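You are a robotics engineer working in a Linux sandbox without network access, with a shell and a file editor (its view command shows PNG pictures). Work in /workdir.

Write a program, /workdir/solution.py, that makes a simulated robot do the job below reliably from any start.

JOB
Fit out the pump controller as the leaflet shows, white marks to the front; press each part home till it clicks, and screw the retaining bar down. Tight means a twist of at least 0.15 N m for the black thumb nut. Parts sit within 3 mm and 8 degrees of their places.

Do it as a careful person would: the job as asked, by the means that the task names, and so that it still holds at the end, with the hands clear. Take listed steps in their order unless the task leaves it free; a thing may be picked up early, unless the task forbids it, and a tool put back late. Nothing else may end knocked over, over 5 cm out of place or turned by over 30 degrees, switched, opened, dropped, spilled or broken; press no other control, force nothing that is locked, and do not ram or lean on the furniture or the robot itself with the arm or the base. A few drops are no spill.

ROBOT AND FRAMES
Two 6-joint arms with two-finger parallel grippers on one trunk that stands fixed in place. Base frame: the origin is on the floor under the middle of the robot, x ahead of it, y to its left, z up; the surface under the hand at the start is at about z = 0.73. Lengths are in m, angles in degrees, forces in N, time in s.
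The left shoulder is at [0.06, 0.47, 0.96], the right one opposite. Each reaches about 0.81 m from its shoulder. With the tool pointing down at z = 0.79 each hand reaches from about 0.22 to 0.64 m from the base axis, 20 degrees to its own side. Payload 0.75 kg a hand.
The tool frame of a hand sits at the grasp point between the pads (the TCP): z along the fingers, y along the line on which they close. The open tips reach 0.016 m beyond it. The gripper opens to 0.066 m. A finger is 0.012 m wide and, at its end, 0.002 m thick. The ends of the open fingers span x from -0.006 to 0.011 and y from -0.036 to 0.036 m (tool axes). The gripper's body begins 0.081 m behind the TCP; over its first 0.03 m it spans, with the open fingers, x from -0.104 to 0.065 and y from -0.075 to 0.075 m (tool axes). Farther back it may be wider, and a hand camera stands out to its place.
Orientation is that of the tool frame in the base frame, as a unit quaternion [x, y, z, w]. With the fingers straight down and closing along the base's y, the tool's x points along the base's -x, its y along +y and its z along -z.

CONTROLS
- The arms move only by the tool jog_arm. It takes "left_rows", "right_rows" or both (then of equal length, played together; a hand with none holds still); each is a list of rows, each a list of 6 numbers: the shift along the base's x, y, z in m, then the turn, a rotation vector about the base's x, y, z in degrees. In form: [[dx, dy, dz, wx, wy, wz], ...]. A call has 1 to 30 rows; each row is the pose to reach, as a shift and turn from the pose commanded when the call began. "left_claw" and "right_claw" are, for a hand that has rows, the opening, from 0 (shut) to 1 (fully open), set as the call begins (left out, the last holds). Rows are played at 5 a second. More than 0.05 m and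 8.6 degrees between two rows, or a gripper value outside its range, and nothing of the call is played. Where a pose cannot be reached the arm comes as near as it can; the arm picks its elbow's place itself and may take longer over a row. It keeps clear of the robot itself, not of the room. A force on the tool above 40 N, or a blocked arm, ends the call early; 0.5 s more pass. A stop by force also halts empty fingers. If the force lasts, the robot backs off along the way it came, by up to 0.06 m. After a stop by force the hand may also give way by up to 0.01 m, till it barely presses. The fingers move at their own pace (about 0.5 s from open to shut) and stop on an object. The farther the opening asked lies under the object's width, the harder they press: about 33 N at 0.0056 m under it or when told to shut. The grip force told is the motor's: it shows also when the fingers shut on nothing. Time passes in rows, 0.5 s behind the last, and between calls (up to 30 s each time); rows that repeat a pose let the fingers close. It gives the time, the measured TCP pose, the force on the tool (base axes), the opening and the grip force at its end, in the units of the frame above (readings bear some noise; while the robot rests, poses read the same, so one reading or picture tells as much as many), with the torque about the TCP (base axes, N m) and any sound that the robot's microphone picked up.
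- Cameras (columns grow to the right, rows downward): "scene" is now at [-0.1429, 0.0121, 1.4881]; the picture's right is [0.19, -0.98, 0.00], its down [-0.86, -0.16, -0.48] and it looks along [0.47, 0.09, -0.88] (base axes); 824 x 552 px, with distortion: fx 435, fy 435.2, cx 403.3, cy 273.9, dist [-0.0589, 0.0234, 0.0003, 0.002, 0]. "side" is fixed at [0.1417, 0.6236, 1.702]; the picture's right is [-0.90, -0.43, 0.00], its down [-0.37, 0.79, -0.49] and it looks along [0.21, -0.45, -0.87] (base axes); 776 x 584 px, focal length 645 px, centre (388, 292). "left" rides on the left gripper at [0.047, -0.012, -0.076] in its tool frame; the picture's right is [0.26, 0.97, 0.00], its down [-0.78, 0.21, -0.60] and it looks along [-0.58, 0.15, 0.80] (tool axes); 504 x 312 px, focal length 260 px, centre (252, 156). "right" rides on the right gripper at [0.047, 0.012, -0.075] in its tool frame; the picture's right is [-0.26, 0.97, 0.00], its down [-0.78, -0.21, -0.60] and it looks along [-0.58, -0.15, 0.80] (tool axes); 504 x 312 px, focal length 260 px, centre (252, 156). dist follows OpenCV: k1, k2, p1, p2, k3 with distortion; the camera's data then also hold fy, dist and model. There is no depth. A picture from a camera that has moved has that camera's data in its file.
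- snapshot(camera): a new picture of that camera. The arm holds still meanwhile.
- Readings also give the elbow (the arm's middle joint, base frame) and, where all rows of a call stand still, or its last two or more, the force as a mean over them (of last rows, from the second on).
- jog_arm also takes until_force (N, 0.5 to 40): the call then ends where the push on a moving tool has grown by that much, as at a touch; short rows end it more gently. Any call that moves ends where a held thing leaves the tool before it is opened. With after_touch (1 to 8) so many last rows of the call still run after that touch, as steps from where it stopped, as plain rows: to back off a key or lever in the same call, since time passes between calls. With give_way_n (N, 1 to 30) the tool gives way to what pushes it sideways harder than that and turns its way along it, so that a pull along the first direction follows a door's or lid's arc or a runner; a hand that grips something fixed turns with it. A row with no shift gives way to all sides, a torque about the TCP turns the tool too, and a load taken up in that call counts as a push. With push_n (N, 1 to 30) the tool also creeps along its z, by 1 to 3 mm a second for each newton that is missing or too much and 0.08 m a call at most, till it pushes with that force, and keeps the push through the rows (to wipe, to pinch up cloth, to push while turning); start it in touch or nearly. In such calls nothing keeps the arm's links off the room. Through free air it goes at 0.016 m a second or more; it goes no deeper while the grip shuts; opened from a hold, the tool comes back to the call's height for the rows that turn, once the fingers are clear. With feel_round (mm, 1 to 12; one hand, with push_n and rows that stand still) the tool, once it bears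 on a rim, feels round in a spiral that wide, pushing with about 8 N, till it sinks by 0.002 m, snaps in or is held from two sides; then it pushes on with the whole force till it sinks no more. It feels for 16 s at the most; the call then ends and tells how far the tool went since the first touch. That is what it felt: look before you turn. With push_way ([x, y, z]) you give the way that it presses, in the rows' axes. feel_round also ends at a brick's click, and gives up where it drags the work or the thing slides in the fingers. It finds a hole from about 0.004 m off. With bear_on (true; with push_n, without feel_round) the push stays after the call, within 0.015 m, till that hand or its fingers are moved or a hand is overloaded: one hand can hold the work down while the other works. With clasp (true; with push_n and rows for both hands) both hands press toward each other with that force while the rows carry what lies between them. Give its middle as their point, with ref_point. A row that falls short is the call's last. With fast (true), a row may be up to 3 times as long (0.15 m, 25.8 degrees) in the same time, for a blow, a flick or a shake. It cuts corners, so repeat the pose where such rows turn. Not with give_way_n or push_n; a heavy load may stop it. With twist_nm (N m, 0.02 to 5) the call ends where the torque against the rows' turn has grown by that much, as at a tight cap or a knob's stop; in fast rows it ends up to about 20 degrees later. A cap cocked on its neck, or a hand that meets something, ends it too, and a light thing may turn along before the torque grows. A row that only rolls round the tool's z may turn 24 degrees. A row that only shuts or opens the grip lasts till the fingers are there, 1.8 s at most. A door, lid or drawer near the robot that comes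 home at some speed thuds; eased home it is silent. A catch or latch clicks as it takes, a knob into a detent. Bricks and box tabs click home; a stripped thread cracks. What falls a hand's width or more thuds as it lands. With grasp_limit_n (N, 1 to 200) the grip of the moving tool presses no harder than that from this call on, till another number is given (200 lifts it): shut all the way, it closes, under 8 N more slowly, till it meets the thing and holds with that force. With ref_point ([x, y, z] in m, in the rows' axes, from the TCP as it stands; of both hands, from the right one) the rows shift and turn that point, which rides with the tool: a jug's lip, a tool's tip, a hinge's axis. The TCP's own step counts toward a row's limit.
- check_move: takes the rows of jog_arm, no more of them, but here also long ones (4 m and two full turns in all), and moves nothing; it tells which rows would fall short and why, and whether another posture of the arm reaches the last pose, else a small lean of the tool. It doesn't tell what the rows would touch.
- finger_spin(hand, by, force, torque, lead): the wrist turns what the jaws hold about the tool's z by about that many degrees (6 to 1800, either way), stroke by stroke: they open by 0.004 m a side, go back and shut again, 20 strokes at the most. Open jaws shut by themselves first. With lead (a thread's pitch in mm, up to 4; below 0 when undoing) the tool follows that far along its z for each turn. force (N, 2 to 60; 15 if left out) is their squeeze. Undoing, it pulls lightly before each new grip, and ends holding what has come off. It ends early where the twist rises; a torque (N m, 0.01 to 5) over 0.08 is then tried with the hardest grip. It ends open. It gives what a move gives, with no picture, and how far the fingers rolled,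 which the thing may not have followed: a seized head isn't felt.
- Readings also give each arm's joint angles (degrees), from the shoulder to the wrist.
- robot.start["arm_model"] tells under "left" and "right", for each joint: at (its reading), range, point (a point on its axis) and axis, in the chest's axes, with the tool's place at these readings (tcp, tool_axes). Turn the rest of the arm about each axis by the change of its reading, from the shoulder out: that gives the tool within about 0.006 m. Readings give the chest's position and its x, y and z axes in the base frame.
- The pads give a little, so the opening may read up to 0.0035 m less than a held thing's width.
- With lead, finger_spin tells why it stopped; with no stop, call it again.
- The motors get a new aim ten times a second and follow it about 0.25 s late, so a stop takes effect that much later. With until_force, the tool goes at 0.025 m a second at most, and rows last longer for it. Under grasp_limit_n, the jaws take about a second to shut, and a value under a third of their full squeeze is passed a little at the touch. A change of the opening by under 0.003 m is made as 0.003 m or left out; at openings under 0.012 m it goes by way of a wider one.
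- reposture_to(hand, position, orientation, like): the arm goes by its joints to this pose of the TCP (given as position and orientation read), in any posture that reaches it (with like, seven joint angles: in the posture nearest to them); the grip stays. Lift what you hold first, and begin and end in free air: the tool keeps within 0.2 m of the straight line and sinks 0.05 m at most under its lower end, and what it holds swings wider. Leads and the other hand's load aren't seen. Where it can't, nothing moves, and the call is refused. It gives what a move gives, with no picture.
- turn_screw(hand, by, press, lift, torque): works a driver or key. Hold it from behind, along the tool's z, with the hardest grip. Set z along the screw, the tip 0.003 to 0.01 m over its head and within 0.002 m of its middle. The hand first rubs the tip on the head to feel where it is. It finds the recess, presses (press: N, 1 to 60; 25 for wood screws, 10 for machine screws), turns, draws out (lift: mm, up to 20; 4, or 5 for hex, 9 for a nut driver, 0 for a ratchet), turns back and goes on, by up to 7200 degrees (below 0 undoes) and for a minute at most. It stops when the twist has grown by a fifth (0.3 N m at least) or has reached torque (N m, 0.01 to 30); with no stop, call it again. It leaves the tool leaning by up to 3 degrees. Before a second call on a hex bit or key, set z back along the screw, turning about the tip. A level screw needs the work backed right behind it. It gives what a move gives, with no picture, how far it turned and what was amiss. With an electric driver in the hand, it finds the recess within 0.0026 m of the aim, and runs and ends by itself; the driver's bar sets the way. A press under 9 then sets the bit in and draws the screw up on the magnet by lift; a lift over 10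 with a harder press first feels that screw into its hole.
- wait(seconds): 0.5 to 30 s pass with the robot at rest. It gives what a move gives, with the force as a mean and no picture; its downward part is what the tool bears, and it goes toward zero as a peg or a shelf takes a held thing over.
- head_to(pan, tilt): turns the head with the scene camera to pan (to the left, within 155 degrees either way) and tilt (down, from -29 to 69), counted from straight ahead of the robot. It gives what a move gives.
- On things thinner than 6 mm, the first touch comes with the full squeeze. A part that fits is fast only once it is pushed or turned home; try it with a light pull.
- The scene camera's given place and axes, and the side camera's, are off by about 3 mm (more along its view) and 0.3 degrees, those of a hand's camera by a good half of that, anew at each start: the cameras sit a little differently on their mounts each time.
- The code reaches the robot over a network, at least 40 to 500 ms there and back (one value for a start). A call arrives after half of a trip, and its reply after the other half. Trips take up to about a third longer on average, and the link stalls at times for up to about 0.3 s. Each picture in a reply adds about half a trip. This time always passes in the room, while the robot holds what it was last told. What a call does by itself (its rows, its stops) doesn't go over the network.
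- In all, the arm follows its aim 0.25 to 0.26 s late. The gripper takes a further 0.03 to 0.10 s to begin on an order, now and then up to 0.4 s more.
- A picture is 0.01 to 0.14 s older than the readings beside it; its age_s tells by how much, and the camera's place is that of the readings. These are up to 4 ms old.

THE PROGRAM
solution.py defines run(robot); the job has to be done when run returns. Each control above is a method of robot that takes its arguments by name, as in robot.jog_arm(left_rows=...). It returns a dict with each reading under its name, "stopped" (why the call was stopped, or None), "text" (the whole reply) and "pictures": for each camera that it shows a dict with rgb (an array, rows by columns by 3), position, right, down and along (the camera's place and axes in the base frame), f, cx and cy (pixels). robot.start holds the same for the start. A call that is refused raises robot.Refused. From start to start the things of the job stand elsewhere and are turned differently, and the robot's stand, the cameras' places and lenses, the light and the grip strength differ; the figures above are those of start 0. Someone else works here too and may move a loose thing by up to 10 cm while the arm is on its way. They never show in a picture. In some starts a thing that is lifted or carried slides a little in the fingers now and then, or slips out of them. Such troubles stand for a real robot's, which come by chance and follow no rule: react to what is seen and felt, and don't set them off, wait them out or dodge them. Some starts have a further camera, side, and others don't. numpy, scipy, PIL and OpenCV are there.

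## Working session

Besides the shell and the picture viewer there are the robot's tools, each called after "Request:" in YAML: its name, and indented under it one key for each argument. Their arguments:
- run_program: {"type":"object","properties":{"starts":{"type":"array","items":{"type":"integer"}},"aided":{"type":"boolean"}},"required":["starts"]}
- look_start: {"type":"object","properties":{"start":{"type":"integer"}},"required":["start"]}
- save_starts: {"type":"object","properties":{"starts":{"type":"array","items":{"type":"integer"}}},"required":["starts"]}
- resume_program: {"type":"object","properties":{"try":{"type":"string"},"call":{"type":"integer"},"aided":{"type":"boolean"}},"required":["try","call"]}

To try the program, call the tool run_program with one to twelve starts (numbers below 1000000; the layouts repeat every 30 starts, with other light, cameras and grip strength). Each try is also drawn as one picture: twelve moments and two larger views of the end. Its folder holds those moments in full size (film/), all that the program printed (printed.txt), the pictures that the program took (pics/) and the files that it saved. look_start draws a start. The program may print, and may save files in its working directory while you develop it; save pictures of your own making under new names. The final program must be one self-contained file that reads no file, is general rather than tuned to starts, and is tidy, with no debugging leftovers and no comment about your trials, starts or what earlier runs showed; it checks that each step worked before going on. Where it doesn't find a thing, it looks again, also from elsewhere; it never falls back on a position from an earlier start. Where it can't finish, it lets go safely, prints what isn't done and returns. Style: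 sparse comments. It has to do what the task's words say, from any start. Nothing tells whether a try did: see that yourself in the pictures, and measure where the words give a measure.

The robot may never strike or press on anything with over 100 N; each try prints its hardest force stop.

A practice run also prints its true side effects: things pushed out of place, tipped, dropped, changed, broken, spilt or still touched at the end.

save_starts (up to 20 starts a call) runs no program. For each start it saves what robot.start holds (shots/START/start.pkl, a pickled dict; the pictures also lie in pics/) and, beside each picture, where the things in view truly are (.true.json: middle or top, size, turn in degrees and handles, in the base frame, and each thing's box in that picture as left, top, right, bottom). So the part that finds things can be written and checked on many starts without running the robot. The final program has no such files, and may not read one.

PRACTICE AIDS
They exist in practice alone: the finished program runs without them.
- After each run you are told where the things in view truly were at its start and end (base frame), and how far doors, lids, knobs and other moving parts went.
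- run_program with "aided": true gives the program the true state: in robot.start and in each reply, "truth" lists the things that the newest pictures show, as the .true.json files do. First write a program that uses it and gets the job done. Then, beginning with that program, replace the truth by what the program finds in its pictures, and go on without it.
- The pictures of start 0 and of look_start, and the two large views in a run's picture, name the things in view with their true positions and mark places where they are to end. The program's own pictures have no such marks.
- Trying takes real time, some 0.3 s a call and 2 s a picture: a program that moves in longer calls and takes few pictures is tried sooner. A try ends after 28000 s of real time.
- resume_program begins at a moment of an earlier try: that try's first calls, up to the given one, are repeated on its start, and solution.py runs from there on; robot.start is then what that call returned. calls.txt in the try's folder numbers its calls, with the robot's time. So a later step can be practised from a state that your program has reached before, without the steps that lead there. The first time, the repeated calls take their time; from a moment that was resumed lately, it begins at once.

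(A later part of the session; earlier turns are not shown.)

View /workdir/runs/068_start147/film.png

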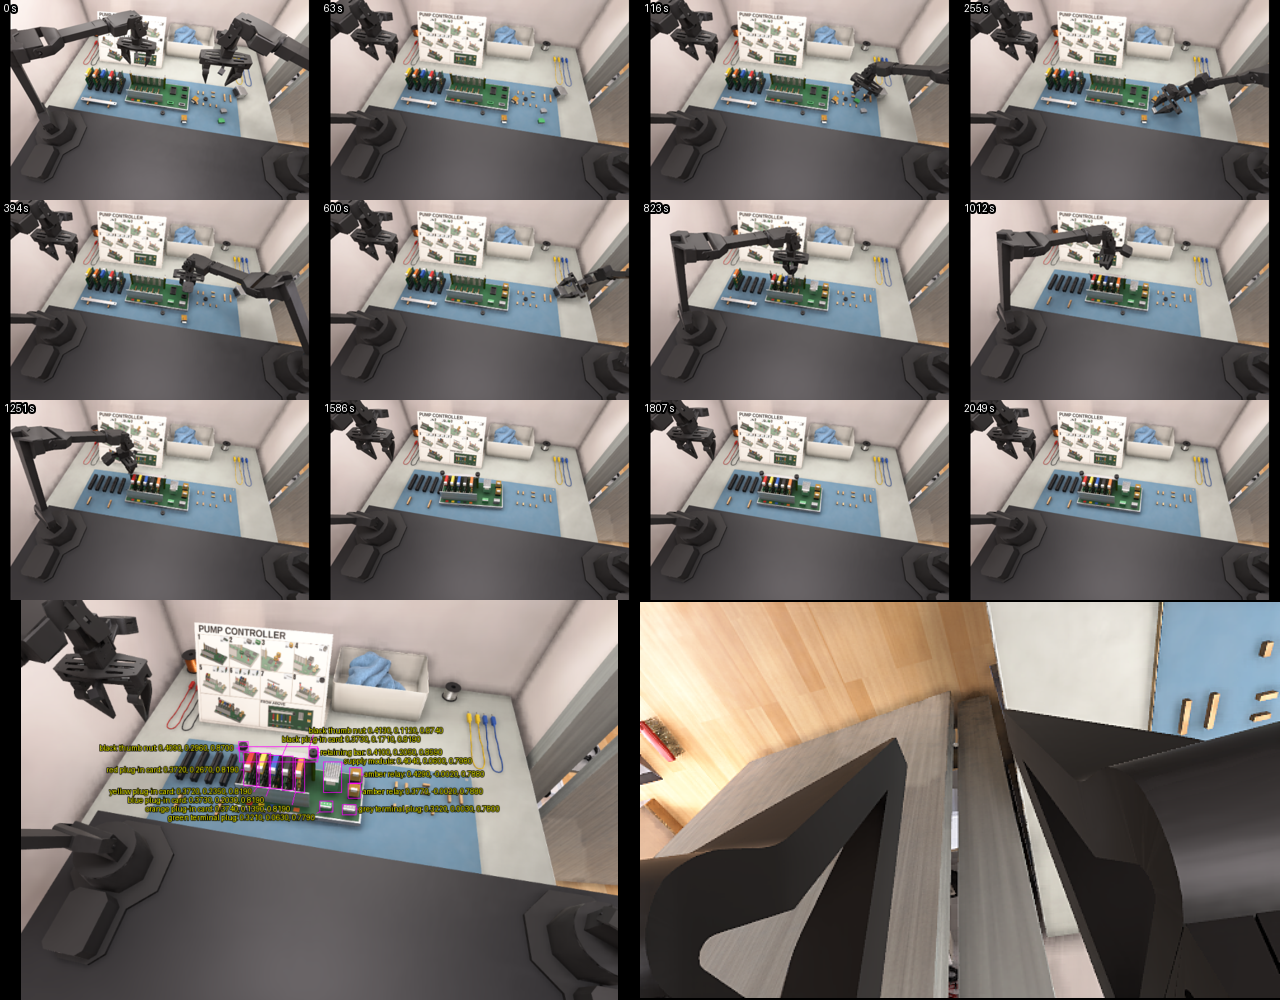

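```bash
cd /workdir && awk '$2>1330 && $2<1600' runs/068_start147/calls.txt | awk '{printf "%s:%s:%s ", $1,int($2),substr($4,1,3)}'; echo; python - <<'E'
import cv2, numpy as np, glob, os
d='runs/068_start147/pics/'
fs=sorted((int(os.path.basename(f).split('_')[0]),f) for f in glob.glob(d+'*_left.png'))
sel=[f for f in fs if 872<=f[0]<=950]
print([n for n,_ in sel])
sel=[sel[i] for i in np.linspace(0,len(sel)-1,16).round().astype(int)]
ims=[]
for n,f in sel:
    im=cv2.resize(cv2.imread(f)[::-1,::-1],None,fx=.75,fy=.75,interpolation=cv2.INTER_AREA)
    cv2.putText(im,str(n),(5,18),0,.6,(0,255,255),2); ims.append(im)
cv2.imwrite('v/a.png',np.vstack([np.hstack(ims[i:i+4]) for i in range(0,16,4)]))
E
```

```text
731:1330:jog 732:1331:jog 733:1335:jog 734:1336:jog 735:1339:jog 736:1339:sna 737:1341:jog 738:1342:jog 739:1346:jog 740:1347:jog 741:1350:jog 742:1350:sna 743:1352:jog 744:1353:rep 745:1354:rep 746:1355:jog 747:1359:jog 748:1360:jog 749:1362:jog 750:1362:sna 751:1364:jog 752:1365:jog 753:1369:jog 754:1370:jog 755:1373:jog 756:1373:sna 757:1375:jog 758:1376:jog 759:1380:jog 760:1381:jog 761:1384:jog 762:1384:sna 763:1386:jog 764:1386:rep 765:1388:jog 766:1392:jog 767:1393:jog 768:1395:jog 769:1395:sna 770:1397:jog 771:1398:jog 772:1403:jog 773:1403:jog 774:1406:jog 775:1406:sna 776:1408:jog 777:1409:jog 778:1413:jog 779:1414:jog 780:1417:jog 781:1417:sna 782:1419:jog 783:1420:jog 784:1422:jog 785:1423:jog 786:1425:jog 787:1425:sna 788:1427:jog 789:1427:rep 790:1428:jog 791:1430:jog 792:1431:jog 793:1432:jog 794:1433:jog 795:1435:jog 796:1439:jog 797:1439:sna 798:1442:jog 799:1442:rep 800:1444:jog 801:1445:jog 802:1446:jog 803:1447:sna 804:1450:jog 805:1450:sna 806:1452:jog 807:1452:sna 808:1454:rep 809:1454:rep 810:1454:sna 811:1456:rep 812:1456:sna 813:1457:rep 814:1457:sna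 815:1459:rep 816:1459:rep 817:1461:jog 818:1462:jog 819:1463:sna 820:1465:jog 821:1465:sna 822:1467:jog 823:1467:sna 824:1469:jog 825:1469:sna 826:1470:rep 827:1471:rep 828:1471:sna 829:1472:rep 830:1473:rep 831:1473:sna 832:1475:rep 833:1475:rep 834:1475:sna 835:1477:rep 836:1478:rep 837:1480:jog 838:1481:jog 839:1481:sna 840:1484:jog 841:1484:sna 842:1486:jog 843:1486:sna 844:1487:jog 845:1487:sna 846:1489:rep 847:1490:rep 848:1490:sna 849:1491:rep 850:1491:sna 851:1493:rep 852:1493:sna 853:1494:rep 854:1496:jog 855:1513:jog 856:1514:jog 857:1514:sna 858:1517:jog 859:1517:sna 860:1519:jog 861:1519:sna 862:1521:jog 863:1521:sna 864:1522:rep 865:1523:rep 866:1523:sna 867:1524:rep 868:1525:rep 869:1525:sna 870:1527:rep 871:1527:rep 872:1527:sna 873:1529:rep 874:1530:rep 875:1531:jog 876:1533:jog 877:1533:sna 878:1536:jog 879:1536:sna 880:1536:sna 881:1539:jog 882:1540:jog 883:1542:jog 884:1544:jog 885:1547:jog 886:1547:sna 887:1553:jog 888:1554:jog 889:1554:sna 890:1557:jog 891:1557:sna 892:1560:jog 893:1560:sna 894:1565:jog 895:1565:sna 896:1578:jog 897:1578:sna 898:1585:jog 899:1585:sna 900:1594:jog 901:1596:jog 902:1596:sna 
[875, 877, 879, 881, 884, 887, 890, 895, 897, 899, 901, 904, 906, 908, 913, 915, 917, 919, 922, 925, 928, 933, 935, 936, 946, 948, 950]
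```

View /workdir/v/a.png

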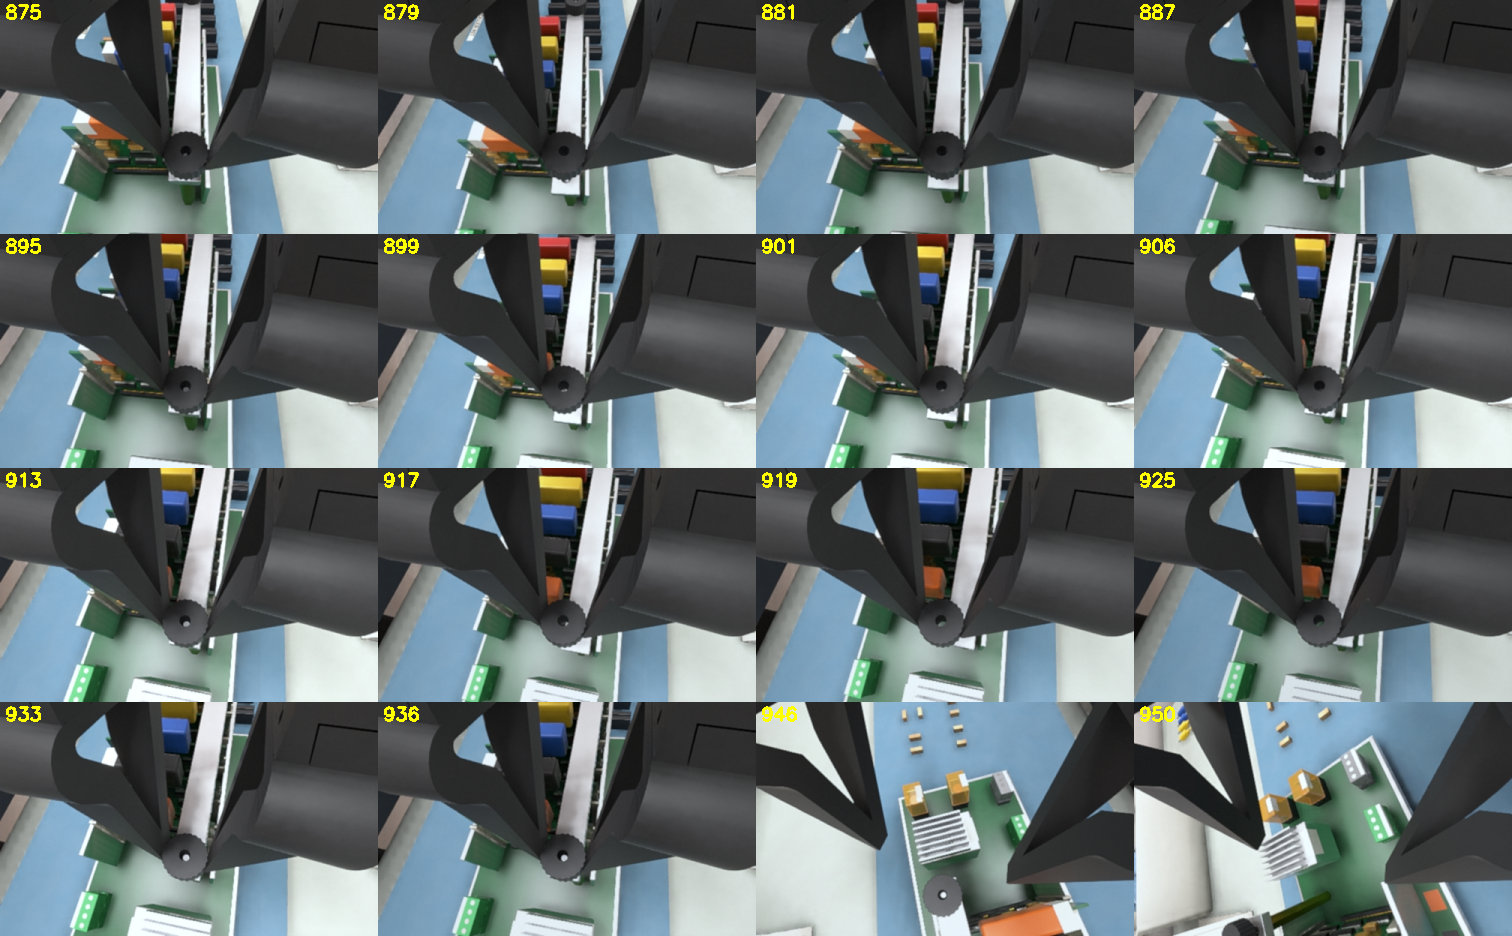

